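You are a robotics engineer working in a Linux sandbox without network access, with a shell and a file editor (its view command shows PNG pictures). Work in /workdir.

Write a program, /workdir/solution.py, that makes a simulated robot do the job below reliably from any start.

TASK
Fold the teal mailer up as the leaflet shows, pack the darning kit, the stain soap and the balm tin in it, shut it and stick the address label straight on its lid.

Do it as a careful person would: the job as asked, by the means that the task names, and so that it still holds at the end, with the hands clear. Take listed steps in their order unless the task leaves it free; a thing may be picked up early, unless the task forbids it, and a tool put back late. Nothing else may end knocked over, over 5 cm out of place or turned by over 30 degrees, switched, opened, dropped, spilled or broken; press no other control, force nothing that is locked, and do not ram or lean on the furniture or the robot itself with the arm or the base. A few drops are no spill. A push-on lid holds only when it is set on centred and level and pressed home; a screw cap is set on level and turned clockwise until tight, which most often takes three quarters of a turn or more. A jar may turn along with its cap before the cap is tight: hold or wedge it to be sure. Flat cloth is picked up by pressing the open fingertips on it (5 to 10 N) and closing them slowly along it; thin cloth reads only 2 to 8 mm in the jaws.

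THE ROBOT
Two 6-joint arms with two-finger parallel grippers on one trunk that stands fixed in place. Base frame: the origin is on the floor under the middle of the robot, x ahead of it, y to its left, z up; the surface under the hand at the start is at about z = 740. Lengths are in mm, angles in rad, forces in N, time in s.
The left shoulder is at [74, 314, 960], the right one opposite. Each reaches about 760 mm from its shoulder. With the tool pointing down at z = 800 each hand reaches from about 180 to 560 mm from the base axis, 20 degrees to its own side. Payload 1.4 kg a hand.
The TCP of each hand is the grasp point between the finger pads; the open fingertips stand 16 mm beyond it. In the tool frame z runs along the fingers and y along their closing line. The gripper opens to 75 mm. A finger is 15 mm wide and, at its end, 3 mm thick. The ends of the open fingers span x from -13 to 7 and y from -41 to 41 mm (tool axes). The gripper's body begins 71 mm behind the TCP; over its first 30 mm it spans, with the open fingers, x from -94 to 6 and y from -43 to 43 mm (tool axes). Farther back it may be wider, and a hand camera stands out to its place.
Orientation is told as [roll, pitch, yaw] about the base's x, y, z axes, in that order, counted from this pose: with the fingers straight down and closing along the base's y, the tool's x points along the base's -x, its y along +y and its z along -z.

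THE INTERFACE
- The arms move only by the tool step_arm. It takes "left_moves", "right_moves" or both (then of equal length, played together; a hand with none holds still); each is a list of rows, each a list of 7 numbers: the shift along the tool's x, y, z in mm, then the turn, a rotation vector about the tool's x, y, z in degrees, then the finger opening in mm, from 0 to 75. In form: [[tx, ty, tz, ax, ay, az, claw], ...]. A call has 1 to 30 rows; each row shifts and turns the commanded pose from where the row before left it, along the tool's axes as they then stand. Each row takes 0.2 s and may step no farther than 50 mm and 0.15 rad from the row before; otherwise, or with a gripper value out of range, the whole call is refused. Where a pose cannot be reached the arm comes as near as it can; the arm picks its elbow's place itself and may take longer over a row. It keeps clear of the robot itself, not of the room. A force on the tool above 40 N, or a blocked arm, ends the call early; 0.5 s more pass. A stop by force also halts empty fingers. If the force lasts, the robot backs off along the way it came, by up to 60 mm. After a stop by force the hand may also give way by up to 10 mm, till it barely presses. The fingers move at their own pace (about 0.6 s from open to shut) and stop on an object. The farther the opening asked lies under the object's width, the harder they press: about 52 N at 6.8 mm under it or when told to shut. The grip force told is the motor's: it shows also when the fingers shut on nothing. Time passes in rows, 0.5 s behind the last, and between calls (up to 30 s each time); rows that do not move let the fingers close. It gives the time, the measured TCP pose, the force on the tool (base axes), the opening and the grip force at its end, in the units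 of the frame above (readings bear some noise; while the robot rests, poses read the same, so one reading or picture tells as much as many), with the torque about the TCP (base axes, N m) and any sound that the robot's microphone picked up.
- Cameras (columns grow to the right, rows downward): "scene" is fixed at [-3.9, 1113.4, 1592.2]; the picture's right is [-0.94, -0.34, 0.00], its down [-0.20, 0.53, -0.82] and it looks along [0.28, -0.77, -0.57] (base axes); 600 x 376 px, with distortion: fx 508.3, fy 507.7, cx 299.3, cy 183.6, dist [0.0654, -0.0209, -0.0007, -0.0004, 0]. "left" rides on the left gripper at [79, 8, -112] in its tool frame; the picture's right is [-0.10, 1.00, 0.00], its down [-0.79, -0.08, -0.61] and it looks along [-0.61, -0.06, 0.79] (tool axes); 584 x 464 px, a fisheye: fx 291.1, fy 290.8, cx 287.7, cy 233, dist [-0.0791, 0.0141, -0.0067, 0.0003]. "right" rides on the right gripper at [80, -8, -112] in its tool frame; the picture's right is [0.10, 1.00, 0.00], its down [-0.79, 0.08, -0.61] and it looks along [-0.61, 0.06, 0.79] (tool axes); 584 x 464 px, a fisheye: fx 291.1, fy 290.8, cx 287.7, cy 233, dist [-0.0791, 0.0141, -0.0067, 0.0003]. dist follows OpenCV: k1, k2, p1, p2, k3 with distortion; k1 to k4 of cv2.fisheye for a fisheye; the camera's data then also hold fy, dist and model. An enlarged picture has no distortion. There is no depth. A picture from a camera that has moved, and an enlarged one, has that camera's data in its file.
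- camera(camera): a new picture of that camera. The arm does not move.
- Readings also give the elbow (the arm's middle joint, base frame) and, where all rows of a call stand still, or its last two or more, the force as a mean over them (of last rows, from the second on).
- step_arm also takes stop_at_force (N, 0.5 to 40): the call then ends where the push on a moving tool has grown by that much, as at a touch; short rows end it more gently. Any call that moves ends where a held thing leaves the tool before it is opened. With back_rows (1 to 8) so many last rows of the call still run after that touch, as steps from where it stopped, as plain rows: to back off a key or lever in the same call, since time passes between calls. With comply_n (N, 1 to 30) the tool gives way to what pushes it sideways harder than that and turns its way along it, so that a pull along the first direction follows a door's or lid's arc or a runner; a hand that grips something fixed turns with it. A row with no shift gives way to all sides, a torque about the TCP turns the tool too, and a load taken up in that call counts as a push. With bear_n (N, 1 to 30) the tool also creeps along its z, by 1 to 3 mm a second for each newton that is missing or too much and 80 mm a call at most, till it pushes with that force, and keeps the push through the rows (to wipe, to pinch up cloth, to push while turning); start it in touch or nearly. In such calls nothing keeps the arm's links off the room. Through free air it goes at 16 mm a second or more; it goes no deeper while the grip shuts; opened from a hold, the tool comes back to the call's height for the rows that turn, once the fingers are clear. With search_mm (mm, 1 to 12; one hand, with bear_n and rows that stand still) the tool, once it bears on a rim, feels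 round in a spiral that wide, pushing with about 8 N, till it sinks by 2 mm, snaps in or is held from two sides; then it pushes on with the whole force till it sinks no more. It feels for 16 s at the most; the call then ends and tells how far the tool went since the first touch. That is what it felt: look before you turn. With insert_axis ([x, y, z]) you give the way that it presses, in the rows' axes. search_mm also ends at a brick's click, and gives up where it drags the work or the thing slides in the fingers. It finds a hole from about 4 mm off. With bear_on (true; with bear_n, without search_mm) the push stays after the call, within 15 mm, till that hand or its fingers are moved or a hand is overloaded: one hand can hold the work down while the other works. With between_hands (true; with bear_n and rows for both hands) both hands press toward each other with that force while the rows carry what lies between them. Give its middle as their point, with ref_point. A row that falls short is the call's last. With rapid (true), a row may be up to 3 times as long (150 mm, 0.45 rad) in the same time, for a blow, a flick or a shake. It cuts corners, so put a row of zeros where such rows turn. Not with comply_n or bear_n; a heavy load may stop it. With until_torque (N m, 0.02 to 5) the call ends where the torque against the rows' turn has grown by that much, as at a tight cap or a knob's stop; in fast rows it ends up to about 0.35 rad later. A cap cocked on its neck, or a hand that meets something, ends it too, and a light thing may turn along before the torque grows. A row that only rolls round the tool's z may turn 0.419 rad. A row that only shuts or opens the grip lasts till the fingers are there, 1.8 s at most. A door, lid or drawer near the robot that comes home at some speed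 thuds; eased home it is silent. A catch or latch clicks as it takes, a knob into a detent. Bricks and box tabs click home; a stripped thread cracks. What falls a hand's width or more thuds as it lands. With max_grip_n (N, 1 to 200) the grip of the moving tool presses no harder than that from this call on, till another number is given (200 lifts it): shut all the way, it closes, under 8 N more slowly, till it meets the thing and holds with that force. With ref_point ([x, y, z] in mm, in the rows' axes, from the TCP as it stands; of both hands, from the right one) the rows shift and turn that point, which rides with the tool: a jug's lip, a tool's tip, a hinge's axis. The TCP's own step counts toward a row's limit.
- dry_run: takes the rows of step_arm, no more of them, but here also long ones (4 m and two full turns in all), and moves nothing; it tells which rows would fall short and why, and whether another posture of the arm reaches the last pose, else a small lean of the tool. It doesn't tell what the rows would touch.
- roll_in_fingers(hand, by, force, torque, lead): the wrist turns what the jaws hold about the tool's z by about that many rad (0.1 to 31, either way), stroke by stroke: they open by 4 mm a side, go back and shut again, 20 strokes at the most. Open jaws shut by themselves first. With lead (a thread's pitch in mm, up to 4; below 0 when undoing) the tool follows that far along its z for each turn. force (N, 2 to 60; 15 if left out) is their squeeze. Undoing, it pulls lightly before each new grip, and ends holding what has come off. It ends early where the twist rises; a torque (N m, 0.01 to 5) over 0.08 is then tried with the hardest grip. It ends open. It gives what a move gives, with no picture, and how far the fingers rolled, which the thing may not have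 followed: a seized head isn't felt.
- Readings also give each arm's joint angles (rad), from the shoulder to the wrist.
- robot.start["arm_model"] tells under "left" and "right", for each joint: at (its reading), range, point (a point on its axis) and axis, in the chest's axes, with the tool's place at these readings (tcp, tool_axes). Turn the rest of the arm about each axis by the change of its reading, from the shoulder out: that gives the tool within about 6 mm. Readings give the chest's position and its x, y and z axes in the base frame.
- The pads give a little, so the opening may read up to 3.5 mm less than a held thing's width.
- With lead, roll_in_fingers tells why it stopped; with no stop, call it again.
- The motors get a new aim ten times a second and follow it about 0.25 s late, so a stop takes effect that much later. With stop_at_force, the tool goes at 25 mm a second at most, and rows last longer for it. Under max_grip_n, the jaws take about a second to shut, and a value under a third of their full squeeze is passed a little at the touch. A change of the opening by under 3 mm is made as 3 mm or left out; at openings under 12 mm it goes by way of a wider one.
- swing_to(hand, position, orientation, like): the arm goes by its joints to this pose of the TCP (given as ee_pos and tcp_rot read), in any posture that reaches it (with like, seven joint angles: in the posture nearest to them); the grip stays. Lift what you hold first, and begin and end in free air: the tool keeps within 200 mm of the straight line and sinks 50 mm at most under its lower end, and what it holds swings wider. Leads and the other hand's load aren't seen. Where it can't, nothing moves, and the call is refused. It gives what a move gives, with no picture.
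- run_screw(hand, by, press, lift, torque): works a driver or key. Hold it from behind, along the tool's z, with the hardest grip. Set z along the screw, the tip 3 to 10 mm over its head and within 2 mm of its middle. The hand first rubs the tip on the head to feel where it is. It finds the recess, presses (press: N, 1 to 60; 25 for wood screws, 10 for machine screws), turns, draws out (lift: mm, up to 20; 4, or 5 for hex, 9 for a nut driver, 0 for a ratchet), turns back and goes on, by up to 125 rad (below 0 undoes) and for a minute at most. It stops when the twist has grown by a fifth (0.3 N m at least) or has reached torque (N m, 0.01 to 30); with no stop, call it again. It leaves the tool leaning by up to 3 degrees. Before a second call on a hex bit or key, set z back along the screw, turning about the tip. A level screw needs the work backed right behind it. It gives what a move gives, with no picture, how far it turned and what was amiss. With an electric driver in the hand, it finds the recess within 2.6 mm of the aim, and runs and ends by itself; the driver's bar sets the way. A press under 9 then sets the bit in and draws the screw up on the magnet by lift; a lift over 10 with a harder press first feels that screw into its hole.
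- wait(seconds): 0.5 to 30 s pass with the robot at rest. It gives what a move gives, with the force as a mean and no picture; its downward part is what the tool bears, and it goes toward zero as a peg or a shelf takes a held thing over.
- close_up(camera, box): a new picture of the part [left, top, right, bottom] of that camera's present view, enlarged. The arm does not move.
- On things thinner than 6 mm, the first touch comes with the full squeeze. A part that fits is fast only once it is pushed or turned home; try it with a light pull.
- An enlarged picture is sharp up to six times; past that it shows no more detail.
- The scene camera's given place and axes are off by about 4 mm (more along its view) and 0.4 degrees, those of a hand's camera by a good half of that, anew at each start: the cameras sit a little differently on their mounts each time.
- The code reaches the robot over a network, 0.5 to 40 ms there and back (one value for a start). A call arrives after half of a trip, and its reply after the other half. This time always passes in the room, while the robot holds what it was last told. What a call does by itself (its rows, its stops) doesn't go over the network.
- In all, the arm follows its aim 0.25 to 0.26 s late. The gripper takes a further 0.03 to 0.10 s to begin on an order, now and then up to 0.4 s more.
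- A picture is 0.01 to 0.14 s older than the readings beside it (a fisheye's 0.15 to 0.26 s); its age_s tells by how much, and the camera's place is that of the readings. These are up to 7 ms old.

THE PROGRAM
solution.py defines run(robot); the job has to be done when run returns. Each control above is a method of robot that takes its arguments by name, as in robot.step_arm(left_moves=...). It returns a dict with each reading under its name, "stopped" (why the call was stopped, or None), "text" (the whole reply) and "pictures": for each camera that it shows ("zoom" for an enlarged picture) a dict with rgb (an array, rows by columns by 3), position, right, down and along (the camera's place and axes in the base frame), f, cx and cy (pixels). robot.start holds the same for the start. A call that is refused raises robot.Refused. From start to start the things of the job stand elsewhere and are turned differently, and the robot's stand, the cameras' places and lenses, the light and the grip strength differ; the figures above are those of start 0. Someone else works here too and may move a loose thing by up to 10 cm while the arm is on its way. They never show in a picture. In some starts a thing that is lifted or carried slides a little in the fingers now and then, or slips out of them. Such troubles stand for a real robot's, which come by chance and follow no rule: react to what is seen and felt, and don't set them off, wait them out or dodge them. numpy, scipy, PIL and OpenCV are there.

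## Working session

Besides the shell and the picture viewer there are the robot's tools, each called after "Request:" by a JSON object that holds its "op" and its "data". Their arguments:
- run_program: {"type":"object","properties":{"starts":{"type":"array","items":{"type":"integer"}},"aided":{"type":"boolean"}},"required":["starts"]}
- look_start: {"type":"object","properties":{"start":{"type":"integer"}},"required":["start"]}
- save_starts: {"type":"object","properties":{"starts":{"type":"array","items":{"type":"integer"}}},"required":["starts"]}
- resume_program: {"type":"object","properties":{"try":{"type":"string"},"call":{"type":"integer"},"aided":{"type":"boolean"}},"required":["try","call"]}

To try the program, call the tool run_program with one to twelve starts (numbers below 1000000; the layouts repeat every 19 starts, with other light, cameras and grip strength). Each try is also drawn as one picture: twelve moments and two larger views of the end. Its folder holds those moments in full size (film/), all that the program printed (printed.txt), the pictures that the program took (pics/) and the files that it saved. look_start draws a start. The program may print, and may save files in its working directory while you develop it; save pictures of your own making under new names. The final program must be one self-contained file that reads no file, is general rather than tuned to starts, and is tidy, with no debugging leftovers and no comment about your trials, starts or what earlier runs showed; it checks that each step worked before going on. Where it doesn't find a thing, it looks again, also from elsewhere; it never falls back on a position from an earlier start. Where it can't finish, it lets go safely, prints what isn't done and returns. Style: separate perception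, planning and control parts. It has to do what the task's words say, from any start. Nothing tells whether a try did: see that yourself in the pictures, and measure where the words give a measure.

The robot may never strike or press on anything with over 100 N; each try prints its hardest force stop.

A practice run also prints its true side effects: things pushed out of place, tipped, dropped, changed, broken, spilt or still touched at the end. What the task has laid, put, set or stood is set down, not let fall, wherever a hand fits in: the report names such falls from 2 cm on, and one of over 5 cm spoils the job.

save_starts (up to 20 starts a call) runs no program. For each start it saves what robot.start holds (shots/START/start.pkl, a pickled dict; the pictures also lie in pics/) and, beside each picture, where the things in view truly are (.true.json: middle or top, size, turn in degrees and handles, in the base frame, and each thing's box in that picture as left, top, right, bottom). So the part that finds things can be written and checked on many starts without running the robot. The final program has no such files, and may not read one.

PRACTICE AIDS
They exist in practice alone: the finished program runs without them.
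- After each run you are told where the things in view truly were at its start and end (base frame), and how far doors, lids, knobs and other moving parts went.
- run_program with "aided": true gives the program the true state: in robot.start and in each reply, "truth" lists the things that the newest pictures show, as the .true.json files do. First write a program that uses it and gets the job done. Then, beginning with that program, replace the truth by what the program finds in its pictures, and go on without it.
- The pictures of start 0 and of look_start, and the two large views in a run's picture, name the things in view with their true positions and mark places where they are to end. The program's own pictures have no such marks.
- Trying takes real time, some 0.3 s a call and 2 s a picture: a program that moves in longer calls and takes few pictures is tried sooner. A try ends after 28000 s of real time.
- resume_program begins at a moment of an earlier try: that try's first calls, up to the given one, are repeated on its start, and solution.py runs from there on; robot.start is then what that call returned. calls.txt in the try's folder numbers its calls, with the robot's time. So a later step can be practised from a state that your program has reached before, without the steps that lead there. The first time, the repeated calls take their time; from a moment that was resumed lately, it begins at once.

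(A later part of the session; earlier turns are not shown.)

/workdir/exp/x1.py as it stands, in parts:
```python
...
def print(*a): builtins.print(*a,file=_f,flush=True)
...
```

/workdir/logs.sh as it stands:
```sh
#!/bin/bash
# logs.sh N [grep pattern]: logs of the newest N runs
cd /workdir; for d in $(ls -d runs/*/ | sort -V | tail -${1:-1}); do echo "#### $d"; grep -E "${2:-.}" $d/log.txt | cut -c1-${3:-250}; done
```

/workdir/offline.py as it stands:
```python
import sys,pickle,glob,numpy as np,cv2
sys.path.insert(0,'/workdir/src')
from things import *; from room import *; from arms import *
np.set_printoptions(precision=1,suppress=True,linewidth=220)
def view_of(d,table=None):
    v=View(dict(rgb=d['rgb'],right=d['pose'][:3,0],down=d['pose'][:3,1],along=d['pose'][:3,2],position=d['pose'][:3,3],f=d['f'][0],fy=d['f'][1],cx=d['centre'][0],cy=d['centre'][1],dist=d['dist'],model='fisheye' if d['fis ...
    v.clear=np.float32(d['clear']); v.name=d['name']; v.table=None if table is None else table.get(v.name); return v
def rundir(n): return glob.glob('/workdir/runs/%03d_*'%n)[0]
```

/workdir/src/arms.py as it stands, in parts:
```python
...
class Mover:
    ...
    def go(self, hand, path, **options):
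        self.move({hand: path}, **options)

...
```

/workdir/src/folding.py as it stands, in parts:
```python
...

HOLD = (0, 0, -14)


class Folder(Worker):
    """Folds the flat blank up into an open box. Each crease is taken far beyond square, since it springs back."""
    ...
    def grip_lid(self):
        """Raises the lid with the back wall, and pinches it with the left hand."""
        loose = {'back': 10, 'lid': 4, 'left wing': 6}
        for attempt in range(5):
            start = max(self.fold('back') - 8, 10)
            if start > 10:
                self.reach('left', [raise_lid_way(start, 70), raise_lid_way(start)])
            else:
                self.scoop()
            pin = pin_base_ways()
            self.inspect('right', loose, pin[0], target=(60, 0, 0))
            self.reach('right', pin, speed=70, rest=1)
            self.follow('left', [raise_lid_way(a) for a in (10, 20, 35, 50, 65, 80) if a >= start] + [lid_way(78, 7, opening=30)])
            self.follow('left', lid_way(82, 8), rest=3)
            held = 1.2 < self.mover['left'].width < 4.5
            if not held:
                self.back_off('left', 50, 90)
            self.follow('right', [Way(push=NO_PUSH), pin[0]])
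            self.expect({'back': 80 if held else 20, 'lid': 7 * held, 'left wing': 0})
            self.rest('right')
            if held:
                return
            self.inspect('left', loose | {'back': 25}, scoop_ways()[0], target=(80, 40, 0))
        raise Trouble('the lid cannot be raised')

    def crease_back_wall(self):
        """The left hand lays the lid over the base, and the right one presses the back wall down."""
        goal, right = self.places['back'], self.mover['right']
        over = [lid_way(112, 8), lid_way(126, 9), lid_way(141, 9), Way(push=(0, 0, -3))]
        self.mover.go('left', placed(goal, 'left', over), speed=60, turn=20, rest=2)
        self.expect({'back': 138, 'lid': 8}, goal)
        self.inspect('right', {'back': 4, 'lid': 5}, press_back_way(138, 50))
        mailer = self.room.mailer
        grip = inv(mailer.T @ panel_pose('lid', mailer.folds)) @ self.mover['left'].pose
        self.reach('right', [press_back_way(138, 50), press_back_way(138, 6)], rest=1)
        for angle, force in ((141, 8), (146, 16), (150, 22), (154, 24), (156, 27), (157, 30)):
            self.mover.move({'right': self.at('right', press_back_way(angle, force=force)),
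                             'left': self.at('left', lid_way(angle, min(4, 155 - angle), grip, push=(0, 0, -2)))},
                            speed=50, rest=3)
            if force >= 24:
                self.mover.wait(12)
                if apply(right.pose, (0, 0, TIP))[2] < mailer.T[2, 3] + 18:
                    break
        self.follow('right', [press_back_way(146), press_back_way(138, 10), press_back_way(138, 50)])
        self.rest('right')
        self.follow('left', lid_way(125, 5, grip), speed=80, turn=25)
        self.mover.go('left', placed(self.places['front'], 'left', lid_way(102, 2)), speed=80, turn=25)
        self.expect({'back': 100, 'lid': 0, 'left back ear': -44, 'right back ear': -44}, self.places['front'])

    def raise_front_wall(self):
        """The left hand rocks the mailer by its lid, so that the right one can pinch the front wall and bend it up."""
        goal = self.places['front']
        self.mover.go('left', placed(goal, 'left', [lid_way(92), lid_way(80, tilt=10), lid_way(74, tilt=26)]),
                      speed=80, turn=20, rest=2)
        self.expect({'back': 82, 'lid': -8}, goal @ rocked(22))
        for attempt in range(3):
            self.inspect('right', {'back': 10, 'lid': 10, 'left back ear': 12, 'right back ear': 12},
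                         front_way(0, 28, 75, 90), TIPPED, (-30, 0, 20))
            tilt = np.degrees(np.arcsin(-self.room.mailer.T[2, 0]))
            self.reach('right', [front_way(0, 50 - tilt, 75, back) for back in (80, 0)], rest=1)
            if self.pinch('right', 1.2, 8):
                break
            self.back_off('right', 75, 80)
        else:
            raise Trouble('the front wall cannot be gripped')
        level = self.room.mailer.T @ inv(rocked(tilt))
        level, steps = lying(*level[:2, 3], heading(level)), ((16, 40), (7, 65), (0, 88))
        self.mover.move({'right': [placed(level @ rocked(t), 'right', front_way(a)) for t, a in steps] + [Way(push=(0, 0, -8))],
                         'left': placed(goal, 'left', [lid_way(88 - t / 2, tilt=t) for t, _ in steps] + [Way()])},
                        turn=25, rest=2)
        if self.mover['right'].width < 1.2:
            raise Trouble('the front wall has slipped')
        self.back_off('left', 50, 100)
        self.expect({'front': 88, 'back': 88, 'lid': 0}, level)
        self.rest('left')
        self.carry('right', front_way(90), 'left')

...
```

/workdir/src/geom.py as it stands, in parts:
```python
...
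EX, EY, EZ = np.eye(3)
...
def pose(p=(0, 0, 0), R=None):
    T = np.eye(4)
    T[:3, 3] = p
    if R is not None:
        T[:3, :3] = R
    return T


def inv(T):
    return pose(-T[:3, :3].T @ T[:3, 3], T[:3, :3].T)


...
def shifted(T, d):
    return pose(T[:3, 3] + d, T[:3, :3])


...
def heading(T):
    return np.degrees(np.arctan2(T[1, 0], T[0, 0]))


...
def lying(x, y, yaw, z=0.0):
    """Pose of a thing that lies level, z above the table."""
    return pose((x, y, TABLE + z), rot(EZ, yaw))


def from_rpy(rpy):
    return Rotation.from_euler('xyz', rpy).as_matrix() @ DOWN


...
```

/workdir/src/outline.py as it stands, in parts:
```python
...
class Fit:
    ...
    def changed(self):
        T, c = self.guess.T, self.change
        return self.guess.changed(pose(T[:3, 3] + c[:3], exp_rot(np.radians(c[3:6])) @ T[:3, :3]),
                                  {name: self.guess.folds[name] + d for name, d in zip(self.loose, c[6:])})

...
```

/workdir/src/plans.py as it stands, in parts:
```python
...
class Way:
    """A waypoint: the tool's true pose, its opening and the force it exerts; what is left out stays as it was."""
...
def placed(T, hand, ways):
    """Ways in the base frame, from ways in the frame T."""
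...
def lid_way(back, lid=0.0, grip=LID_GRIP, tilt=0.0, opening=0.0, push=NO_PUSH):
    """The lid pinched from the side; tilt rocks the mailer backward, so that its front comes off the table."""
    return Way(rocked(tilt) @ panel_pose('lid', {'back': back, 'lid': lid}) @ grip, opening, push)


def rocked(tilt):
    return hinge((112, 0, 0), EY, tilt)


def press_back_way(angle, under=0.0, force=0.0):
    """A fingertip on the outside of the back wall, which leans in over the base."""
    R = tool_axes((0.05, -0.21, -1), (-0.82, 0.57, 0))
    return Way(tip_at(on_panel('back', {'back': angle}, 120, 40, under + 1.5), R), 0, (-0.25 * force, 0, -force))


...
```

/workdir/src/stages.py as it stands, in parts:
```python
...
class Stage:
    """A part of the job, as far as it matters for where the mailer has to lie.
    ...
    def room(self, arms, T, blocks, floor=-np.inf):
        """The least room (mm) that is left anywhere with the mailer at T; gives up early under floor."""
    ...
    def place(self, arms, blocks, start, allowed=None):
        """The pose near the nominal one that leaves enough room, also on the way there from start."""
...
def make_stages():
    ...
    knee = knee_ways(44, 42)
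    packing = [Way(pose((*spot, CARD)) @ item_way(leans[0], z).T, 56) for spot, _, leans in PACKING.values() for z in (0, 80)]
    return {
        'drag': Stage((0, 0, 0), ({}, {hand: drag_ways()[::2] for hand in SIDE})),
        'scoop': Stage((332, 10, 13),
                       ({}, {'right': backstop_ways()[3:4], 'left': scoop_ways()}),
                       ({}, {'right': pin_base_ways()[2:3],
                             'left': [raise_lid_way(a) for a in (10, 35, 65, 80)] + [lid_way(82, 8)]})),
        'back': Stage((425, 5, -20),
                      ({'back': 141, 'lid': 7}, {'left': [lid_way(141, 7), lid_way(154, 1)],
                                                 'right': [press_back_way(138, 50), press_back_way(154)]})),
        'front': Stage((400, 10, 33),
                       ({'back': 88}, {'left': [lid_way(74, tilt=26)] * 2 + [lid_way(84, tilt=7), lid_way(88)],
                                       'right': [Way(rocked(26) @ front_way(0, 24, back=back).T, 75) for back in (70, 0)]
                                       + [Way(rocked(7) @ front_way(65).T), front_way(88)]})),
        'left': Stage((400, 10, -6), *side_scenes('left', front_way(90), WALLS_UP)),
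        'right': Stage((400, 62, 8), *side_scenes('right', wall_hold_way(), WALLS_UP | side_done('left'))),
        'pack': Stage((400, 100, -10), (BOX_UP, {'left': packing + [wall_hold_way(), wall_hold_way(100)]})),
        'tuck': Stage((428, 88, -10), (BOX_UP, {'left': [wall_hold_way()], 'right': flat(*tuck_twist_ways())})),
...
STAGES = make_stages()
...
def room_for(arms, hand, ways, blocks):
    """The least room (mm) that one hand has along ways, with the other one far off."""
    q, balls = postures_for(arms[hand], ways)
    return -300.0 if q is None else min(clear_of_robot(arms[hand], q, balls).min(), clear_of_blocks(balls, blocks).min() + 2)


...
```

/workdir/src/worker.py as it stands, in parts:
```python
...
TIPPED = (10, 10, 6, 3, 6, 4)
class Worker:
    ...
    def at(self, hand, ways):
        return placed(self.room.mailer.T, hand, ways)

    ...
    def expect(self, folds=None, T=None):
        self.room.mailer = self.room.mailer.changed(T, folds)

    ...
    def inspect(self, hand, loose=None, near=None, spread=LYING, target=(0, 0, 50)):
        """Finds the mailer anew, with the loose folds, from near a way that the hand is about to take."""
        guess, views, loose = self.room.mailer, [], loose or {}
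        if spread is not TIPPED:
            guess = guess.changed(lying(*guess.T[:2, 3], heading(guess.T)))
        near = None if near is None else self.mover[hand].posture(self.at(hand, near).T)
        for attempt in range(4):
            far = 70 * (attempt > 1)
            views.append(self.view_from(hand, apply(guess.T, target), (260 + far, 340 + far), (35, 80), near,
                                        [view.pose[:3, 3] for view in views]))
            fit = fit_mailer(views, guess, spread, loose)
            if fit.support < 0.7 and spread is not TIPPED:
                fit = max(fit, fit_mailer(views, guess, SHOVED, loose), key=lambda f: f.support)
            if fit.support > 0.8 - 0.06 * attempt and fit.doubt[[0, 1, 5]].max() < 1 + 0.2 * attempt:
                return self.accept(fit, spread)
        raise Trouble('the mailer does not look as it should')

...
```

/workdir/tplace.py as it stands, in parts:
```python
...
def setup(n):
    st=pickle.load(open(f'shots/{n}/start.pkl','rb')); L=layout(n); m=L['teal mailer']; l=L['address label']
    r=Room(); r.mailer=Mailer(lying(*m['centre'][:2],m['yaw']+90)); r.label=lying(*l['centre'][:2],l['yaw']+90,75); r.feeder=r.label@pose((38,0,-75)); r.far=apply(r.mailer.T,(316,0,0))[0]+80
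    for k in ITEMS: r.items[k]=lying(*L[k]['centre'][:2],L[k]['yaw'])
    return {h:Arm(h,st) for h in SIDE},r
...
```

```bash
cd /workdir && sed -n 32,59p exp/st.py | cut -c1-260; ls runs/05[67]*/; grep -E "over|back|up" runs/057*/log.txt | cut -c1-200 | head -20
```

```text
def s_wing(x,G=pose((350,10,740),rot(EZ,12))):
    drag(x,G); x.pic('scene',[290,170,400,260]); M=x.M()
    scoop2(x,M,lambda t:None); mark(x,'scooped')
def s_press(x):
    x.pic('scene',[200,150,400,330]); M=x.M()
    press(x,'right',M,(-12,-60),tool_axes((.8,.4,-1),(0,-1,0)),18); mark(x,'wing')

def lidgrip(M,B,phi,opening=0,out=0,b=33):
    L=M@hinge((64,0,1.5),EY,-B)@hinge((132.5,0,1.5),EY,B-phi)
    return Way(L@pose((194,76,0),rot(EZ,-b)@rot(EX,-90)@tool_axes((0,0,-1),(-1,0,0)))@pose((0,0,-16-out)),opening)
G0=pose((420,10,740),rot(EZ,27))
def s_back(x,G=pose((435,15,740),rot(EZ,-8))):
    M=x.M()
    x.go('left',[slot(M,p) for p in (10,20,35,50,65,80,95)]+[lidgrip(M,95,102,30),lidgrip(M,102,110,0)],rest=3); x.say('grip','left',M); x.clear('grip',M,back=102,lid=8)
    unpress(x,'right',(-20,-60,25)); x.go('right',shifted(x['right'].aim,(0,-130,40)))
    x.goal=G; x.go('left',[lidgrip(G,112,120),lidgrip(G,126,135),lidgrip(G,141,150),Way(push=(0,0,-3))],speed=60,turn=20,rest=2); x.say('over','left',G)
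    x.clear('over',G,back=140,lid=9); look(x,(0,0,60)); x.take(x.robot.wait(seconds=30)); x.say('held','left',G)
    x.go('left',[Way(push=(0,0,0)),lidgrip(G,120,125),lidgrip(G,100,102)],rest=2); x.say('up','left',G); mark(x,'back done')
from clear import lean
def fgrip(M,F,r=32,e=0,opening=None,out=0,b=30,Y=-60):
    W=M@hinge((-64,0,1.5),EY,F)
    return Way(W@pose((-64-r,Y,1.5),rot(EY,e)@tool_axes((cosd(b),sind(b),0),(0,-1,0)))@pose((0,0,-16-out)),opening)
def s_front(x,G=pose((400,10,740),rot(EZ,33))):
    x.goal=G; Mt=G@hinge((64,0,0),EY,32)
    x.go('left',[lidgrip(G,98,100),lidgrip(G,78,78)]+[lidgrip(G@hinge((64,0,0),EY,t),72,72) for t in (12,22,32)],rest=2,speed=80,turn=20); x.say('tipped','left',G)
    x.go('right',[fgrip(Mt,0,32,18,75,70),fgrip(Mt,0,32,18)],rest=1); x.say('round','right',G); look(x,(0,0,60))
    x.go('right',fgrip(Mt,0,32,18,0),rest=2); x.say('pinch','right',G)
    x.go('left',[lidgrip(Mt,72,72,50),lidgrip(Mt,72,72,50,out=90)],rest=1); mark(x,'handed')
runs/056_start9/:
calls.txt
film
film.png
log.txt
moves.pkl
pics
printed.txt
solution.py

runs/057_start9/:
calls.txt
film
film.png
log.txt
moves.pkl
pics
printed.txt
solution.py
over tip [-36.3  76.6  81.9] err [4.1 0.5 3.4] F [1.3 0.3 3.5] w2.3 | [424.0, -6.0, 742.0] -21 t0 F=1.3 L=11.1 lbe=-3.5 lfe=1.2 lw=0.8 ri=0.6 rt=0.8
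back 8 tip [ 23.8 -42.3  36.8] err [ 2.5 -2.1 -1. ] F [ 3.6 -0.   8.1] w0.0 | [424.0, -6.0, 741.0] -21 t0 B=141.5 L=4.1 lbe=-10.8 lfe=1.2 lw=1.3 rbe=-10.8
back 16 tip [ 19.1 -44.5  32.2] err [ 0.7 -4.2 -1.8] F [ 5.3  0.9 15.8] w0.0 | [424.0, -7.0, 741.0] -21 t0 B=146 L=3.7 lbe=-20.4 lfe=1.2 lw=1.3 rbe=-20.4
back 22 tip [ 15.1 -46.7  26.8] err [-1.  -6.3 -3.9] F [ 5.5  0.2 20.3] w0.0 | [424.0, -7.0, 741.0] -21 t0 B=149.5 L=4.3 lbe=-29.2 lfe=1.2 lw=1.3 rbe=-29.2
back 24 tip [ 13.  -47.3  24.6] err [-1.2 -6.8 -2.7] F [ 5.5 -0.6 22.1] w0.0 | [424.0, -7.0, 741.0] -21 t0 B=152 L=3.5 lbe=-38.9 lfe=1.2 lw=1.1 rbe=-38.9
up tip [ 39.9  74.6 130.1] err [ 3.4 -1.4  1.5] F [ 1.7 -0.1  0.5] w2.3 | [420.0, 2.0, 744.0] 23 t1 B=105 L=0.5 lbe=-44.1 lo=1.4 lw=2.2 rfe=1.1 rt=0.8
== back done t=78.8 [420.0, 2.0, 744.0] 23 t1 B=105 L=0.5 lbe=-44.1 lo=1.4 lw=2.2 rfe=1.1 rt=0.8
```

```bash
cd /workdir
python3 - <<'E'
p='src/geom.py'; s=open(p).read()
s=s.replace('''def from_rpy(''','''def levelled(T):
    return lying(*T[:2, 3], heading(T))


def from_rpy(''')
open(p,'w').write(s)
p='src/folding.py'; s=open(p).read()
s=s.replace("HOLD = (0, 0, -14)\n\n\n","\n")
s=s.replace('''            self.inspect('right', loose, pin[0], target=(60, 0, 0))
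''','''            self.inspect('right', loose, pin[0], TIPPED, (60, 0, 0))
            self.expect(T=levelled(self.room.mailer.T))
''')
s=s.replace('''        over = [lid_way(112, 8), lid_way(126, 9), lid_way(141, 9), Way(push=(0, 0, -3))]
        self.mover.go('left', placed(goal, 'left', over), speed=60, turn=20, rest=2)
''','''        here = self.room.mailer.T
        on_table = shifted(here, EX * max(0, min(goal[0, 3], self.room.near + 110) - here[0, 3]))
        slide = [placed(T, 'left', lid_way(62, 4)) for T in (here, on_table, goal @ pose((12, 0, 0)))]
        over = [lid_way(90, 8), lid_way(112, 8), lid_way(126, 9), lid_way(141, 9), Way(push=(0, 0, -3))]
        self.mover.go('left', slide + placed(goal, 'left', over), speed=60, turn=20, rest=2)
''')
s=s.replace('''        level = self.room.mailer.T @ inv(rocked(tilt))
        level, steps = lying(*level[:2, 3], heading(level)), ((16, 40), (7, 65), (0, 88))
''','''        level, steps = levelled(self.room.mailer.T @ inv(rocked(tilt))), ((16, 40), (7, 65), (0, 88))
''')
open(p,'w').write(s)
p='src/worker.py'; s=open(p).read()
s=s.replace("guess.changed(lying(*guess.T[:2, 3], heading(guess.T)))","guess.changed(levelled(guess.T))")
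open(p,'w').write(s)
p='src/stages.py'; s=open(p).read()
s=s.replace('''                                                 'right': [press_back_way(138, 50), press_back_way(154)]})),''','''                                                 'right': [press_back_way(138, 50), press_back_way(154)]}),
                      ({'back': 62}, {'left': [Way(pose((12, 0, 0)) @ lid_way(62, 4).T), lid_way(100, 8)]})),''')
open(p,'w').write(s)
E
cat tplace.py; time python3 tplace.py 9 5 7 | cut -c1-250
```

```text
from offline import *; from stages import *; from lay import layout; import time
S=make_stages()
def setup(n):
    st=pickle.load(open(f'shots/{n}/start.pkl','rb')); L=layout(n); m=L['teal mailer']; l=L['address label']
    r=Room(); r.mailer=Mailer(lying(*m['centre'][:2],m['yaw']+90)); r.label=lying(*l['centre'][:2],l['yaw']+90,75); r.feeder=r.label@pose((38,0,-75)); r.far=apply(r.mailer.T,(316,0,0))[0]+80
    for k in ITEMS: r.items[k]=lying(*L[k]['centre'][:2],L[k]['yaw'])
    return {h:Arm(h,st) for h in SIDE},r
if __name__=='__main__':
  print('   '+''.join('%-20s'%k for k in S))
  for n in map(int,sys.argv[1:]) if sys.argv[1:] else range(19):
    A,r=setup(n); T=r.mailer.T; s='%2d '%n; t=time.time()
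    for k,st in S.items():
        if k=='drag': s+='%3.0f,%4.0f,%3.0f:%3.0f    '%(*T[:2,3],heading(T),st.room(A,T,r.fixed())); continue
        G=st.place(A,r.fixed(),T,(lambda G:np.allclose(T,G,atol=.01) or can_drag(T,G) and S['drag'].room(A,G,r.fixed())>0) if k=='scoop' else None); s+='%3.0f,%4.0f,%3.0f:%3.0f%s   '%(*G[:2,3],heading(G),st.room(A,G,r.fixed()),'*' if np.allclose(G,T) else ' '); T=G
    print(s,'%.0fs'%(time.time()-t),flush=True)
   drag                scoop               back                front               left                right               pack                tuck                shut                
 9 436,  37,-14: 46    332,  10, 13: 25    441, -49, 10:-12    400,  10, 33: 15    400,  10, -6: 15    396,  65, 13: 14    400, 100,-10: 35    428,  88,-10: 17    402,   0,  0: 17     3s
 5 240, -27, -4: 13    240, -27, -4: 11*   441, -49, 10:-12    400,  10, 33: 15    400,  10, -6: 15    383,  70, 14: 12    400, 100,-10: 35    428,  88,-10: 17    402,   0,  0: 17     3s
 7 406,  30, 20:-12    332,  10, 13: 15    418, -70,  7:-21    342,  44, 28: 14    400,  10, -6: 16    365, 158, 16:  4    400, 100,-10: 35    428,  88,-10: 18    402,   0,  0: 17     4s
real	0m10.469s
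user	0m10.138s
sys	0m0.432s
```

```bash
cd /workdir && cat > /tmp/r.py <<'E'
import sys; sys.path.insert(0,'/workdir')
from tplace import *
A,r=setup(9)
print('B     ',*['%5d'%b for b in (40,50,62,70,80,90,100,112,126,141,154)])
for p in [(332,10,13),(380,10,13),(425,5,13),(437,5,0),(437,5,-10),(437,5,-20),(425,5,-20),(425,5,-10),(410,5,-20),(410,-20,-10),(440,-20,0)]:
    print(p,*['%5.0f'%room_for(A,'left',placed(lying(*p),'left',[lid_way(b,4)]),[]) for b in (40,50,62,70,80,90,100,112,126,141,154)])
E
python3 /tmp/r.py
```

```text
B         40    50    62    70    80    90   100   112   126   141   154
(332, 10, 13)    16    31    36    39    44    45    33    19     3   -52   -69
(380, 10, 13)  -300    23    35    39    43    49    44    29    15   -41   -66
(425, 5, 13)  -300  -300    35    39    43    48    54    40    25   -17   -43
(437, 5, 0)  -300  -300  -300  -300    39    41    44    48    37    17   -21
(437, 5, -10)  -300  -300  -300  -300  -300    39    39    40    40    32    -4
(437, 5, -20)  -300  -300  -300  -300  -300     6    22    20    20    20    23
(425, 5, -20)  -300  -300  -300  -300  -300    13    22    21    20    21    20
(425, 5, -10)  -300  -300  -300  -300    14    39    39    40    41    29    -8
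(410, 5, -20)  -300  -300  -300  -300  -300    20    23    22    21    22    16
(410, -20, -10)  -300  -300  -300  -300    25    39    41    43    41    25   -14
(440, -20, 0)  -300  -300  -300  -300    40    42    46    50    39    17   -17
```

```bash
cd /workdir && python3 - <<'E'
p='src/folding.py'; s=open(p).read()
a=s.index("        here = self.room.mailer.T\n        on_table"); b=s.index("        self.expect({'back': 138, 'lid': 8}, goal)")
s=s[:a]+'''        over = (self.at('left', [lid_way(62, 4)])
                + placed(self.places['upright'] @ pose((8, 0, 0)), 'left', [lid_way(62, 4)])
                + placed(self.places['upright'], 'left', [lid_way(85, 8), lid_way(106, 8)])
                + placed(goal, 'left', [lid_way(114, 8), lid_way(126, 9), lid_way(141, 9), Way(push=(0, 0, -3))]))
        self.mover.go('left', over, speed=60, turn=20, rest=2)
'''+s[b:]
open(p,'w').write(s)
p='src/stages.py'; s=open(p).read()
s=s.replace('''press_back_way(154)]}),
                      ({'back': 62}, {'left': [Way(pose((12, 0, 0)) @ lid_way(62, 4).T), lid_way(100, 8)]})),''','''press_back_way(154)]})),''')
s=s.replace('''        'back': Stage(''','''        'upright': Stage((415, 5, 14),
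                         ({'back': 62}, {'left': [Way(pose((8, 0, 0)) @ lid_way(62, 4).T), lid_way(106, 8)]})),
        'back': Stage(''')
open(p,'w').write(s)
E
python3 tplace.py | cut -c1-250; python3 build.py dev; echo crease_back_wall > verbose.txt
```

```text
   drag                scoop               upright             back                front               left                right               pack                tuck                shut                
 0 302,  48,  3: 49    301,   5,  5: 19    415,   5, 14: 36    425,   5,-20: 22    400,  10, 33: 15    400,  10, -6: 15    406,  61, 12: 14    400, 100,-10: 35    428,  88,-10: 17    402,   0,  0: 17     3s
 1 378,  95,  9: 51    332,  10, 13: 25    415,   5, 14: 36    425,   5,-20: 22    400,  10, 33: 15    400,  10, -6: 15    399,  65, 13: 14    400, 100,-10: 35    428,  88,-10: 17    402,   0,  0: 17     2s
 2 359, -86,-20: 40    313,  18,  3: 19    415,   5, 14: 36    425,   5,-20: 22    400,  10, 33: 15    400,  10, -6: 15    401,  66, 13: 14    400, 100,-10: 35    428,  88,-10: 17    402,   0,  0: 17     4s
 3 234, -29,-12: -8    234, -29,-12:  7*   415,   5, 14: 36    425,   5,-20: 22    400,  10, 33: 15    400,  10, -6: 15    390,  38, 10: 13    400, 100,-10: 35    428,  88,-10: 17    402,   0,  0: 17     2s
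 4 416,  38, 23: 23    332,  10, 13: 25    412,  31, 17: 14    385,  10,-20: 20    394,  20, 35: 14    395,  14, -5: 14    366,  93, 14:  9    400, 100,-10: 35    428,  88,-10: 17    402,   0,  0: 17     7s
 5 240, -27, -4: 13    240, -27, -4: 11*   415,   5, 14: 27    425,   5,-20: 22    400,  10, 33: 15    400,  10, -6: 15    383,  70, 14: 12    400, 100,-10: 35    428,  88,-10: 17    402,   0,  0: 17     3s
 6 407,  39,-19: 41    325,   8, 10: 22    415,   5, 14: 36    425,   5,-20: 22    400,  10, 33: 15    400,  10, -6: 16    400,  66, 13: 14    400, 100,-10: 35    428,  88,-10: 17    402,   0,  0: 17     4s
 7 406,  30, 20:-12    332,  10, 13: 15    400,   7,  8: 15    425,   5,-20: 22    361,  21, 22: 16    400,  10, -6: 16    365, 158, 16:  4    400, 100,-10: 35    428,  88,-10: 18    402,   0,  0: 17     4s
 8 375,  11,-17: 43    311,  12,  7: 20    415,   5, 14: 36    425,   5,-20: 22    400,  10, 33: 15    400,  10, -6: 15    378,  92, 16: 12    400, 100,-10: 35    428,  88,-10: 17    402,   0,  0: 17     4s
 9 436,  37,-14: 46    332,  10, 13: 25    415,   5, 14: 36    425,   5,-20: 22    400,  10, 33: 15    400,  10, -6: 15    396,  65, 13: 14    400, 100,-10: 35    428,  88,-10: 17    402,   0,  0: 17     3s
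10 355,-101, 13: -3    327,  11, 12: 23    415,   5, 14: 36    425,   5,-20: 22    400,  10, 33: 15    400,  10, -6: 15    401,  66, 13: 14    400, 100,-10: 35    428,  88,-10: 17    402,   0,  0: 17     4s
11 428, -69, 14:  8    332,  10, 13: 25    415,   5, 14: 36    425,   5,-20: 22    400,  10, 33: 15    400,  10, -6: 16    406,  61, 12: 14    400, 100,-10: 35    428,  88,-10: 17    402,   0,  0: 17     3s
12 419, -77, 21: 28    332,  10, 13: 24    415,   5, 14: 36    425,   5,-20: 22    400,  10, 33: 15    400,  10, -6: 15    401,  66, 13: 14    400, 100,-10: 35    428,  88,-10: 17    402,   0,  0: 17     3s
13 304, -39,-15: 36    283,  23, -4: 19    415,   5, 14: 36    425,   5,-20: 22    400,  10, 33: 15    400,  10, -6: 15    406,  61, 12: 14    400, 100,-10: 35    428,  88,-10: 17    402,   0,  0: 17     4s
14 366,-116, 28: 32    291,   2, 19: 14    415,   5, 14: 36    425,   5,-20: 22    400,  10, 33: 15    400,  10, -6: 15    401,  66, 13: 14    400, 100,-10: 35    428,  88,-10: 17    402,   0,  0: 17     4s
15 394, -38,  9: 51    332,  10, 13: 25    415,   5, 14: 36    425,   5,-20: 22    400,  10, 33: 15    400,  10, -6: 15    406,  61, 12: 14    400, 100,-10: 35    428,  88,-10: 17    402,   0,  0: 17     2s
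16 356, 133,-19: 41    284,  27,  2: 15    403,  10, 12: 14    425,   5,-20: 22    366,   7, 22: 14    400,  10, -6: 15    366, 158, 17:  6    400, 100,-10: 35    428,  88,-10: 17    402,   0,  0: 17     5s
17 261,  33, 25:-27    261,  33, 25:  2*   406,  40, 15: 14    415,  51,-14: 20    390,  42, 29: 14    395,  38, -7: 18    385, 133, 14:  6    400, 100,-10: 35    428,  88,-10: 17    402,   0,  0: 17     7s
18 269,   0,-15:  6    256,  24, -8: 21    415,   5, 14: 36    425,   5,-20: 22    400,  10, 33: 15    400,  10, -6: 16    400,  66, 13: 14    400, 100,-10: 35    428,  88,-10: 17    402,   0,  0: 17     3s
2353 lines
```

```bash
cd /workdir && cat >> hooks.py <<'E'
if SPY.job.places:
    for _k, _s in STAGES.items(): SPY.job.places.setdefault(_k, lying(*_s.nominal))
E
python3 build.py dev
```

```text
2353 lines
```

Request:
{"op": "resume_program", "data": {"try": "088_start9", "call": 64, "aided": true}}

```text
start 9: the program ran to its end; ended at 334 s after 93 calls; force stops 0; side effects: care parcel front is still touched; picture: runs/089_start9/film.png
truly, at the start (base frame, mm): teal mailer middle [436.0, 37.0, 741.0], turned -104.0 degrees; darning kit middle [434.0, 381.0, 748.0], turned -53.0 degrees; teal mailer inside top [440.0, 36.0, 743.0], turned -104.0 degrees; stain soap middle [655.0, 276.0, 748.0], turned -172.0 degrees; balm tin middle [629.0, 367.0, 748.0], turned 85.0 degrees; address label middle [432.0, -355.0, 815.0], turned -90.0 degrees; teal mailer left front ear middle [373.0, 185.0, 741.0], turned to -0.0 degrees (shut 90.0, open 0.0); label feeder middle [470.0, -354.0, 777.0], turned -90.0 degrees; teal mailer left wall top middle [478.0, 207.0, 741.0], turned to 0.0 degrees (shut 90.0, open 0.0); teal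 mailer left inner wall middle [486.0, 243.0, 741.0], turned to 0.0 degrees (shut 90.0, open 0.0); teal mailer left outer wall middle [469.0, 171.0, 741.0], turned to 0.0 degrees (shut 90.0, open 0.0); teal mailer front wall middle [341.0, 60.0, 741.0], turned to 0.0 degrees (shut 90.0, open 0.0); teal mailer right inner wall middle [385.0, -168.0, 741.0], turned to 0.0 degrees (shut 90.0, open 0.0); teal mailer left back ear middle [560.0, 139.0, 741.0], turned to 0.0 degrees (shut 90.0, open 0.0); teal mailer right wall top middle [394.0, -133.0, 741.0], turned to 0.0 degrees (shut 90.0, open 0.0); teal mailer right front ear middle [311.0, -65.0, 741.0], turned to -0.0 degrees (shut 90.0, open 0.0)
truly, at the end (base frame, mm): teal mailer middle [394.0, 2.0, 741.0], turned -96.0 degrees; darning kit middle [434.0, 381.0, 748.0], turned -53.0 degrees; teal mailer inside top [398.0, 2.0, 743.0], turned -96.0 degrees; stain soap middle [655.0, 276.0, 748.0], turned -172.0 degrees; balm tin middle [629.0, 367.0, 748.0], turned 85.0 degrees; address label middle [432.0, -355.0, 815.0], turned -90.0 degrees; teal mailer right front ear middle [316.0, -119.0, 774.0], turned to 0.9 degrees (shut 90.0, open 0.0); teal mailer front wall middle [329.0, 9.0, 775.0], turned to 87.6 degrees (shut 90.0, open 0.0); teal mailer right outer wall middle [379.0, -134.0, 742.0], turned to 0.5 degrees (shut 90.0, open 0.0); teal mailer right wall top middle [375.0, -172.0, 742.0], turned to 0.8 degrees (shut 90.0, open 0.0); teal mailer left lid wing middle [464.0, 113.0, 873.0], turned to 6.5 degrees (shut 90.0, open 0.0); teal mailer back wall middle [457.0, -5.0, 776.0], turned to 92.1 degrees (shut 90.0, open 0.0); teal mailer right back ear middle [459.0, -129.0, 775.0], turned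 to -33.7 degrees (shut 90.0, open 0.0); teal mailer right inner wall middle [371.0, -208.0, 743.0], turned to 0.6 degrees (shut 90.0, open 0.0); teal mailer right lid wing middle [441.0, -121.0, 873.0], turned to -0.0 degrees (shut 90.0, open 0.0); teal mailer left front ear middle [369.0, 104.0, 775.0], turned to 92.7 degrees (shut 90.0, open 0.0)
truly, parts that move: teal mailer left front ear turns from 90 (shut) to 0 (open) degrees: -0 at the start, -0 to 156.1 on the way, 92.7 at the end; teal mailer left wall top turns from 90 (shut) to 0 (open) degrees: 0 at the start, 0 to 0.1 on the way, 0.1 at the end; teal mailer left inner wall turns from 90 (shut) to 0 (open) degrees: 0 at the start, 0 to 0 on the way, 0 at the end; teal mailer left outer wall turns from 90 (shut) to 0 (open) degrees: 0 at the start, -0.1 to 0.7 on the way, 0.1 at the end; teal mailer front wall turns from 90 (shut) to 0 (open) degrees: 0 at the start, 0 to 87.7 on the way, 87.6 at the end; teal mailer right inner wall turns from 90 (shut) to 0 (open) degrees: 0 at the start, 0 to 0.7 on the way, 0.6 at the end; teal mailer left back ear turns from 90 (shut) to 0 (open) degrees: 0 at the start, -77.1 to 118.6 on the way, 69.6 at the end; teal mailer right wall top turns from 90 (shut) to 0 (open) degrees: 0 at the start, 0 to 0.9 on the way, 0.8 at the end
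```

```bash
cd /workdir; ./logs.sh 1
```

```text
#### runs/089_start9/
== 3 grip_lid call 64 t=113 TRUE 339,8,12 t0 
  fit1 c67 v1 sup 0.92 n119 err [-1.2  0.8 -1.8] -0  14<approach:1763<scoop:1864<grip_lid
   weak c76 v1 sup 0.93 [1.2 1.  0.3]
  fit2 c78 v2 sup 0.96 n302 err [ 0.4 -1.7  2. ] -1 B-2~1/-0 L2~1/-0 lw5~1/3 14<inspect:1752<grip_lid:1881<_run_c
== 4 crease_back_wall call 84 t=152 TRUE 340,-6,13 t0 B80 L10 lw4
    @1904 c86 l tip[-36.  88.  78.] lag[ 1. -2.  2.] a0 w2.3 416,-7,-20 t0 B137 L13 lbe-3
   weak c88 v1 sup 0.94 [0.8 1.5 0.2]
  fit3 c90 v2 sup 0.96 n302 err [0.3 0.8 1.1] -0 B140~2/138 L9~3/12 14<inspect:1752<crease_back_wall:190
    @1909 c92 r tip[ 27. -43.  43.] lag[-1. -2. -2.] a0 w0.0 416,-6,-20 t0 B138 L12 lbe-5 rbe-5
    @1911 c93 r tip[ 21. -44.  38.] lag[-1. -4. -1.] a1 w0.0 l tip[-37.  86.  78.] lag[-2. -1. -2.] a0 w2.3 415,-6,-20 t0 B142 L4 lbe-12 rbe-12
    @1911 c94 r tip[ 17. -45.  33.] lag[-3. -5. -2.] a1 w0.0 l tip[-42.  86.  70.] lag[-2. -1. -1.] a1 w2.3 415,-6,-20 t0 B146 L4 lbe-21 rbe-21
    @1911 c95 r tip[ 12. -48.  28.] lag[-5. -8. -4.] a2 w0.0 l tip[-46.  87.  63.] lag[-1. -0. -1.] a1 w2.3 415,-6,-20 t0 B150 L4 lbe-30 rbe-30
    @1911 c96 r tip[ 10. -48.  25.] lag[-5. -8. -3.] a2 w0.0 l tip[-48.  87.  58.] lag[-0. -0.  0.] a0 w2.3 415,-6,-20 t0 B152 L3 lbe-40 rbe-40
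    @1918 c98 r tip[ 58. -40.  78.] lag[-1. -0.  0.] a0 w0.0 414,-6,-20 t0 B155 lbe-61 rbe-61
    @1920 c100 l tip[-19.  84. 101.] lag[-2. -0. -2.] a0 w2.3 422,-6,-20 t0 B130 lbe-44
    @1921 c101 l tip[ 32.  84. 129.] lag[ 1. -1.  1.] a0 w2.3 405,6,31 t0 B104 lbe-44 lw2
== 5 raise_front_wall call 101 t=202 TRUE 405,6,31 t0 B104 lbe-44 lw2
  fit4 c104 v1 sup 0.94 n203 err [-0.3  1.4  0.4] 0 B77~2/76 L-4~2/-3 lbe-35~1/-33 rbe-41~7/? 14<inspect:1752<raise_front_wall:193
  pinch right 3.4 True
== 6 fold_ears('left',) call 111 t=233 TRUE 411,8,-4 t0 F85 B91 rbe-34
  fit5 c113 v1 sup 0.97 n303 err [ 0.6 -0.6  1.6] -0 F88~3/85 B92~1/91 L-2~1/? lbe-36~2/? 14<inspect:1752<fold_ears:1962<_run_
  fit6 c120 v1 sup 0.96 n279 err [2.4 2.1 1.4] 0 F87~3/84 B92~1/91 L-1~1/? lfe82~25/93 14<inspect:1752<fold_ears:1971<_run_
  fit7 c127 v1 sup 0.92 n255 err [2.8 2.8 0.7] 0 F87~3/85 B86~1/? L-2~2/? lbe82~25/70 14<inspect:1752<fold_ears:1971<_run_
== 7 raise_flap('left',) call 126 t=280 TRUE 414,-10,-10 t0 F85 lfe93 lbe70 lw6
  fit8 c136 v1 sup 0.87 n188 err [1.1 1.8 0.5] -0 F88~2/88 B92~1/92 L-0~1/? lo4~2/? lt-2~4/? li-1~4/0 14<inspect:1752<raise_flap:1991<_run
  fit9 c145 v1 sup 0.94 n264 err [-0.1 -0.2  1.2] -0 F88~3/88 B93~1/92 L-1~1/-0 lo1~2/? lt-1~3/? li-1~4/? 14<inspect:1752<raise_flap:1991<_run
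  fit10 c154 v1 sup 0.94 n262 err [1.3 0.2 1.3] -0 F88~3/88 B93~1/92 L-2~1/? lo1~2/? lt-1~3/? li-1~4/? 14<inspect:1752<raise_flap:1991<_run
FAIL Trouble('the left side wall cannot be raised') [('raise_flap', 1995)] call 154 TRUE 398,-1,-6 t0 F88 B92 lfe93 lw6 rbe-34
```

```bash
cd /workdir && grep -n "def " exp/sl.py exp/sh.py exp/sc.py | cut -c1-150; grep -n -A14 "def l_present\|def k_present\|def l_flap\|def k_flap\|def l_raise" exp/sl.py | cut -c1-300 | head -60; tail -12 runs/063_start9/solution.py | cut -c1-250; tail -5 runs/061_start9/solution.py | cut -c1-250
```

```text
exp/sl.py:4:def l_seat(x,h,M,X=-20):
exp/sl.py:12:def tuckgrip(h,phi,t,lam,Y=50,w=10,cam=1,yaw=0):
exp/sl.py:16:def wingtip(h,a,w,pitch=35,yaw=0,cam=1,z=125,rho=42,off=3,phi=0):
exp/sl.py:20:def l_tuck(x,h,hold=8):
exp/sl.py:22:    def g(p,t,lam,w=10,out=0): return Way(M@tuckgrip(h,p,t,lam,35,w,1,25)@pose((0,0,-out)),w)
exp/sl.py:29:    def a(t,w,lam=10,r=42,off=3):
exp/sl.py:37:def l_wing(x,h,hold=8,pitch=40):
exp/sl.py:39:    def a(t,w,**k): return Way(M@wingtip(h,t,w,pitch,5,1,**k),w)
exp/sl.py:45:def tucktip(h,t,w,lam=10,r=42,off=3,Y=35,yaw=20,phi=0):
exp/sl.py:48:def l_tuck(x,h,hold=8):
exp/sl.py:50:    def g(p,t,lam,w=10,out=0): return Way(M@tuckgrip(h,p,t,lam,30,w,1,30)@pose((0,0,-out)),w)
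exp/sl.py:57:    def a(t,w,lam=10,r=42,off=3): return Way(M@tucktip(h,t,w,lam,r,off,30,33),w)
exp/sl.py:64:def wingtwist(h,w,lead=0,pitch=15,r=55,d=10,phi=0):
exp/sl.py:68:def corner(h,phi,w,op,pitch=35,yaw=0,lag=0,r=85,rho=42,off=3):
exp/sl.py:74:def both(x,f,**k): return x.move(**{h:f(h) for h in HANDS},**k)
exp/sl.py:75:def l_wings(x,hold=4):
exp/sl.py:77:    def g(h,w,l=0,op=10,out=0): return Way(M@wingtwist(h,w,l,np.interp(w,[0,70],[30,17]),72)@pose((0,0,-out)),op)
exp/sl.py:83:def cway(M,h,phi,w,op,f=0,down=0,off=3,out=0,rho=42):
exp/sl.py:87:def l_corners(x):
exp/sl.py:93:def tway(M,phi,t,f=0,d=36,off=3,Y=-25):
exp/sl.py:97:def lway(M,phi,f=0,off=2,r=105,Y=-25):
exp/sl.py:100:def l_shut(x):
exp/sl.py:113:def l_corners(x):
exp/sl.py:120:def m_twist(x,h,M,hold=4):
exp/sl.py:121:    def g(w,l=0,op=10,out=0): return Way(M@wingtwist(h,w,l,np.interp(w,[0,70],[30,17]),66)@pose((0,0,-out)),op)
exp/sl.py:126:def m_corner(x,h,M,end):
exp/sl.py:135:def sand(M,h,phi,down=3,op=0,out=0): return cway(M,h,phi,178,op,0,down,rho=34,out=out)
exp/sl.py:136:def mway(f,h,M,*a,**k):
exp/sl.py:138:def m_shut(x,M):
exp/sl.py:140:    def Y(f): return M[:3,:3]@vec(0,f,0)
exp/sl.py:141:    def hold(phi,f=0): w=sand(M,o,phi,5); w.push=w.push+Y(f); return w
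exp/sl.py:146:    def t(*a,**k): return mway(tway,h,M,*a,**k)
exp/sl.py:147:    def l(*a,**k): return mway(lway,h,M,*a,**k)
exp/sl.py:158:def m_corner(x,h,M):
exp/sl.py:164:def cway(M,h,phi,w,op,f=0,down=0,off=3,out=0,rho=42):
exp/sl.py:168:def m_lid(x,M,G):
exp/sl.py:169:    def s(h,M,phi,n,down):
exp/sl.py:175:def n_shut(x):
exp/sl.py:178:    def t(*a,**k): return mway(tway,h,M,*a,**{'Y':-5,'d':42,**k})
exp/sl.py:179:    def stop(X,z,f=0): return Way(tipat(M,(X,-5,z),rot(EY,10)@rot(EX,38)@tool_axes((0,0,-1),(0,-1,0))),0,M[:3,:3]@vec(-f,0,0))
exp/sl.py:186:    def l(*a,**k): return lway(M,*a,Y=-5,r=95,**k)
exp/sl.py:192:def o_tuck(x,h,hold=10,end=178):
exp/sl.py:194:    def a(t,w,f=0,lam=10,r=42,off=3):
exp/sl.py:203:def o_press(x,o='right'):
exp/sl.py:206:    def l(*a,**k): return lway(M,*a,Y=-5,r=95,**k)
exp/sl.py:212:def o_release(x,h,M,phi=3):
exp/sl.py:214:def o_tuck(x,h,hold=10):
exp/sl.py:216:    def a(t,w,f=0,lam=10,r=42,off=3):
exp/sl.py:225:def o_lower(x,h):
exp/sl.py:227:    def s(phi,n,down):
exp/sl.py:232:def knee(M,h,phi,t,w,lam,f=0,down=0,s=40,off=3,Y=25,yaw=22,up=0):
exp/sl.py:236:def p_close(x):
exp/sl.py:238:    def s(phi,n,down):
exp/sl.py:242:    def k(*a,**kw): return knee(M2,h,*a,**kw)
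exp/sl.py:251:    def l(phi,w,f,off=3,r=85,lam=30):
exp/sh.py:2:def bgrip(h,B,r=55,Y=86,b=32,out=0,up=0):
exp/sh.py:4:def finger(h,o,i,t,w,X=-25,r=46,fw=25,yaw=0,off=3):
exp/sh.py:7:def fway(M,h,o,i,t,w,f=0,**k):
exp/sh.py:10:def known(x,n,d):
exp/sh.py:12:def h_place(x,G=GH):
exp/sh.py:18:def h_grip(x):
exp/sh.py:22:def h_over(x,hold_s=12):
exp/sh.py:24:    def w(F,f,r=50,w=24): return Way(M@frontpush(F,28,-50,15,r,w),w,M[:3,:3]@(vec(sind(F),0,cosd(F))*f+vec(0,0,-3)*(f>0)))
exp/sh.py:29:def h_ears(x,h):
exp/sh.py:32:def h_free(x,h):
exp/sh.py:34:def h_front(x,h,G,F=80):
exp/sh.py:38:def h_back(x):
exp/sh.py:42:def h_roll(x,h,yaw=0,X=-20):
exp/sh.py:44:    def r(o,i,t,w,f=0,**k): return fway(M,h,o,i,t,w,f,**{'X':X,**k})
exp/sh.py:50:def d_roll(x,h,psi=42,X=-30):
exp/sh.py:52:    def r(o,i,t,w,f=0,**k): return fway(M,h,o,i,t,w,f,**{'X':X,'yaw':-psi,**k})
exp/sc.py:3:def hold(G,B,force=0):
exp/sc.py:6:def c_front(x,G=pose((400,10,740),rot(EZ,33))):
exp/sc.py:14:def c_over(x,G=pose((400,10,740),rot(EZ,33)),hold_s=15):
exp/sc.py:16:    def w(F,f,r=50,w=24): return Way(M@frontpush(F,30,-55,5,r,w),w,M[:3,:3]@(vec(sind(F),0,cosd(F))*f+vec(0,0,-3)*(f>0)))
exp/sc.py:21:def held(x):
exp/sc.py:25:def hold2(G,g,B,force=0): return Way(G@hinge((64,0,1.5),EY,-B)@g,push=G[:3,:3]@vec(-cosd(B),0,-sind(B))*force)
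exp/sc.py:26:def c_place(x,G=pose((405,68,740),rot(EZ,-3))):
exp/sc.py:30:def sweep2(x,h,name,M,end=165,hold=10):
exp/sc.py:32:        def e(a,**k): return M@mirror(h,ear(-1,a,lean(10,-30,160),**k))
exp/sc.py:35:        def e(a,z=28,**k): return M@mirror(h,backear(a,40,25,0,15,z=z,**k))
exp/sc.py:41:def c_ears(x,h='right'):
exp/sc.py:44:def rollway(M,h,o,i,t,w,X=-10,r=42,fw=10,yaw=0,f=0):
exp/sc.py:49:def c_present(x,h='right',tilt=9,pivot=200,z=25):
exp/sc.py:51:    def u(Y,z): return Way(M@mirror(h,tip(np.eye(4),(-10,Y,z),rot(EZ,15)@rot(EX,-52)@rot(EY,-10)@NAT,(0,37.5,16))),75)
exp/sc.py:56:def c_roll(x,h='right'):
exp/sc.py:58:    def r(*a,**k): return rollway(M,h,*a,**k)
exp/sc.py:63:def c_lock(x,h='right'):
exp/sc.py:65:    def r(*a,**k): return rollway(M,h,*a,**k)
exp/sc.py:69:def a_hold(x,G=pose((400,10,740),rot(EZ,-6))):
exp/sc.py:75:def wg(h,*a,**k): return mirror(other(h),wallgrip(*a,**k))
exp/sc.py:76:def a_release(x,h):
exp/sc.py:78:def a_wall(x,h,G):
exp/sc.py:82:def eargrip(h,B,X0=24,z=24,pitch=33,out=0,Y=100): return hinge((64,0,1.5),EY,90-B)@mirror(h,bothears(pitch,z,X0,Y))@pose((0,0,-out))
exp/sc.py:83:def a_ear(x,h):
exp/sc.py:87:def r_raise(x,h,fw=24):
exp/sc.py:89:    def r(*a,**k): return rollway(M,h,*a,**k)
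exp/sc.py:92:def tipway(M,h,o,i,t,w,X=-25,r=42,fw=10,yaw=-70,f=0,off=5):
exp/sc.py:95:def sounds(x): return [l for l in x.reply['text'].split('\n') if 'sound' in l or 'click' in l]
exp/sc.py:96:def r_roll(x,h):
exp/sc.py:98:    def r(*a,**k): return tipway(M,h,*a,**k)
exp/sc.py:102:def r_pinch(x,h):
exp/sc.py:104:    def r(*a,**k): return tipway(M,h,*a,off=2,**k)
exp/sc.py:109:def p_roll(x,h,X=-10,fw=20):
exp/sc.py:111:    def r(o,i,t,w,rr=46,f=0,off=3): return tipway(M,h,o,i,t,w,X,rr,fw,0,f,off)
import sys; sys.path.insert(0,'/workdir/exp')
from sk import *
def run(robot):
    x=X(robot); h='right'
    if FAKE:
        x.goal=G=pose((405,9,740),rot(EZ,-6)); jump(x,right=G@wallgrip(90,r=30,Y=-66),left=G@tipat(np.eye(4),(-5,180,130),rot(EY,-25)@NAT))
    x.pic('scene',[200,150,400,330]); k_swap(x)
    M=x.M(); to(x,right=M@mirror(h,ear(-1,-45,lean(10,-40,160),rho=90,z=100)))
    x.fold(back=92,front=88,right_back_ear=-35); sweep(x,h,'front',M,165,8)
    k_backear(x,h)
    x.fold(back=88,front=88,right_front_ear=88,right_back_ear=75)
    c_present(x,h,12,104.5,33); x.fold(); r_raise(x,h); h_roll(x,h); k_home(x,h)
    x=X(robot); h='left'
    if FAKE:
        x.goal=G=pose((414,3,740),rot(EZ,-9)); jump(x,right=G@wallgrip(90,r=30,Y=-66),left=G@backear(70,52,28,0,15,rho=60,off=70,z=70))
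    x.pic('scene',[200,150,400,330]); x.fold(back=88,front=88,left_front_ear=88,left_back_ear=75)
    c_present(x,h,11,159,33); x.fold(); r_raise(x,h); h_roll(x,h)
```

```bash
cd /workdir && sed -n '44,55p;87,91p' exp/sc.py | cut -c1-300; head -8 runs/061_start9/log.txt | cut -c1-220; echo "raise_flap" > verbose.txt; sed -i 's/^LAST = .*/LAST = 9/' hooks.py
```

```text
def rollway(M,h,o,i,t,w,X=-10,r=42,fw=10,yaw=0,f=0):
    R=rot(EY,-fw)@rot(EX,-t)@rot(EZ,-yaw)@NAT
    T=tipat(np.eye(4),flap(o,i,r)+(X,0,0),R,(7*sind(yaw)*np.interp(i,[90,130],[0,1]),w/2,16))
    a=o+i
    return Way(M@mirror(h,T),w,M[:3,:3]@vec(0,-side(h)*sind(a),cosd(a))*f)
def c_present(x,h='right',tilt=9,pivot=200,z=25):
    M=x.M(); o=other(h); A=x[o].aim; s=side(h); push=x[o].push
    def u(Y,z): return Way(M@mirror(h,tip(np.eye(4),(-10,Y,z),rot(EZ,15)@rot(EX,-52)@rot(EY,-10)@NAT,(0,37.5,16))),75)
    x.go(h,[u(270,100),u(258,z)])
    x.go(o,[Way(push=(0,0,0)),M@hinge((0,-s*pivot,0),EX,s*tilt)@inv(M)@A],rest=2,turn=15); x.say('rolled',o,M); look(x,(0,s*120,40),200); print('height',cz(x,h[0]+'i'))
    x.go(h,u(198,z),rest=1,speed=80); x.say('under',h,M)
    x.go(o,[A,Way(push=push)],rest=1,turn=15); x.say('back',o,M); mark(x,'presented')
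def r_raise(x,h,fw=24):
    M=x.M()
    def r(*a,**k): return rollway(M,h,*a,**k)
    x.go(h,[r(22,0,55,75,-12,27,fw=10,f=2),r(36,0,55,75,-14,25,fw=12,f=3),r(55,0,44,75,-22,30,fw=fw,f=2),r(72,0,32,75,-25,35,fw=fw,f=2),r(92,0,24,75,-25,35,fw=fw,f=2)],speed=70,rest=2); x.say('raised',h,M)
    x.go(h,[r(70,0,35,75,-25,40,fw=fw),r(45,0,48,75,-25,45,fw=fw),r(36,0,50,75,-25,110,fw=10)],speed=110,rest=1); mark(x,'raised')
rolled tip [-70.3 -72.3  46.9] err [ 4.6  0.2 -1.8] F [1.2 1.3 0.5] w2.2 | [404.0, 5.0, 771.0] -6 t10 B=85.5 F=86.8 lbe=73.1 rfe=1.1 ri=3.2 ro=2.2 rt=4.8
height 66.5
under tip [ -4.8 176.2  61.7] err [-0.8  0.5 -1. ] F [ 2.1  0.2 -0.8] w74.5 | [404.0, 5.0, 770.0] -6 t10 B=85.5 F=86.9 lbe=73.1 lfe=85.6 rfe=1.1 ro=2.2 rt=4.8
back tip [-72.1 -66.   28.1] err [ 2.9 -1.2 -3.3] F [-0.5  0.6 11.5] w2.2 | [404.0, 10.0, 742.0] -6 t0 F=88 lbe=73.1 lfe=85.6 li=6.7 lo=17.1 lt=7.6 lw=12 rfe=1.1 ro=0.7 rt=1.2
== presented t=160.5 [404.0, 10.0, 742.0] -6 t0 F=88 lbe=73.1 lfe=85.6 li=6.7 lo=17.1 lt=7.6 lw=12 rfe=1.1 ro=0.7 rt=1.2
raised tip [-30.9  65.3 127.3] err [ 0.2 -2.8  1.6] F [-1.2  1.7 -1. ] w74.6 | [404.0, 10.0, 742.0] -6 t0 F=88 lbe=89 lfe=89.3 li=5.2 lo=87.3 lt=6 lw=12 rfe=1.1 ro=0.7 rt=1.2
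== raised t=167.2 [404.0, 10.0, 742.0] -6 t0 B=81.7 F=88 li=1.4 lt=1.3 lw=12 rbe=-35.1 rfe=1.1 ri=1.3 ro=0.7 rt=1.2
roll tip [-19.6 200.   68.5] err [ 0.4 -0.3  1.8] F [1.  1.  0.4] w0.0 | [404.0, 10.0, 742.0] -6 t0 F=88 lbe=76.6 lfe=89.3 li=1.4 lo=40.3 lt=1.3 lw=12 rfe=1.1 ro=0.7 rt=1.2
```

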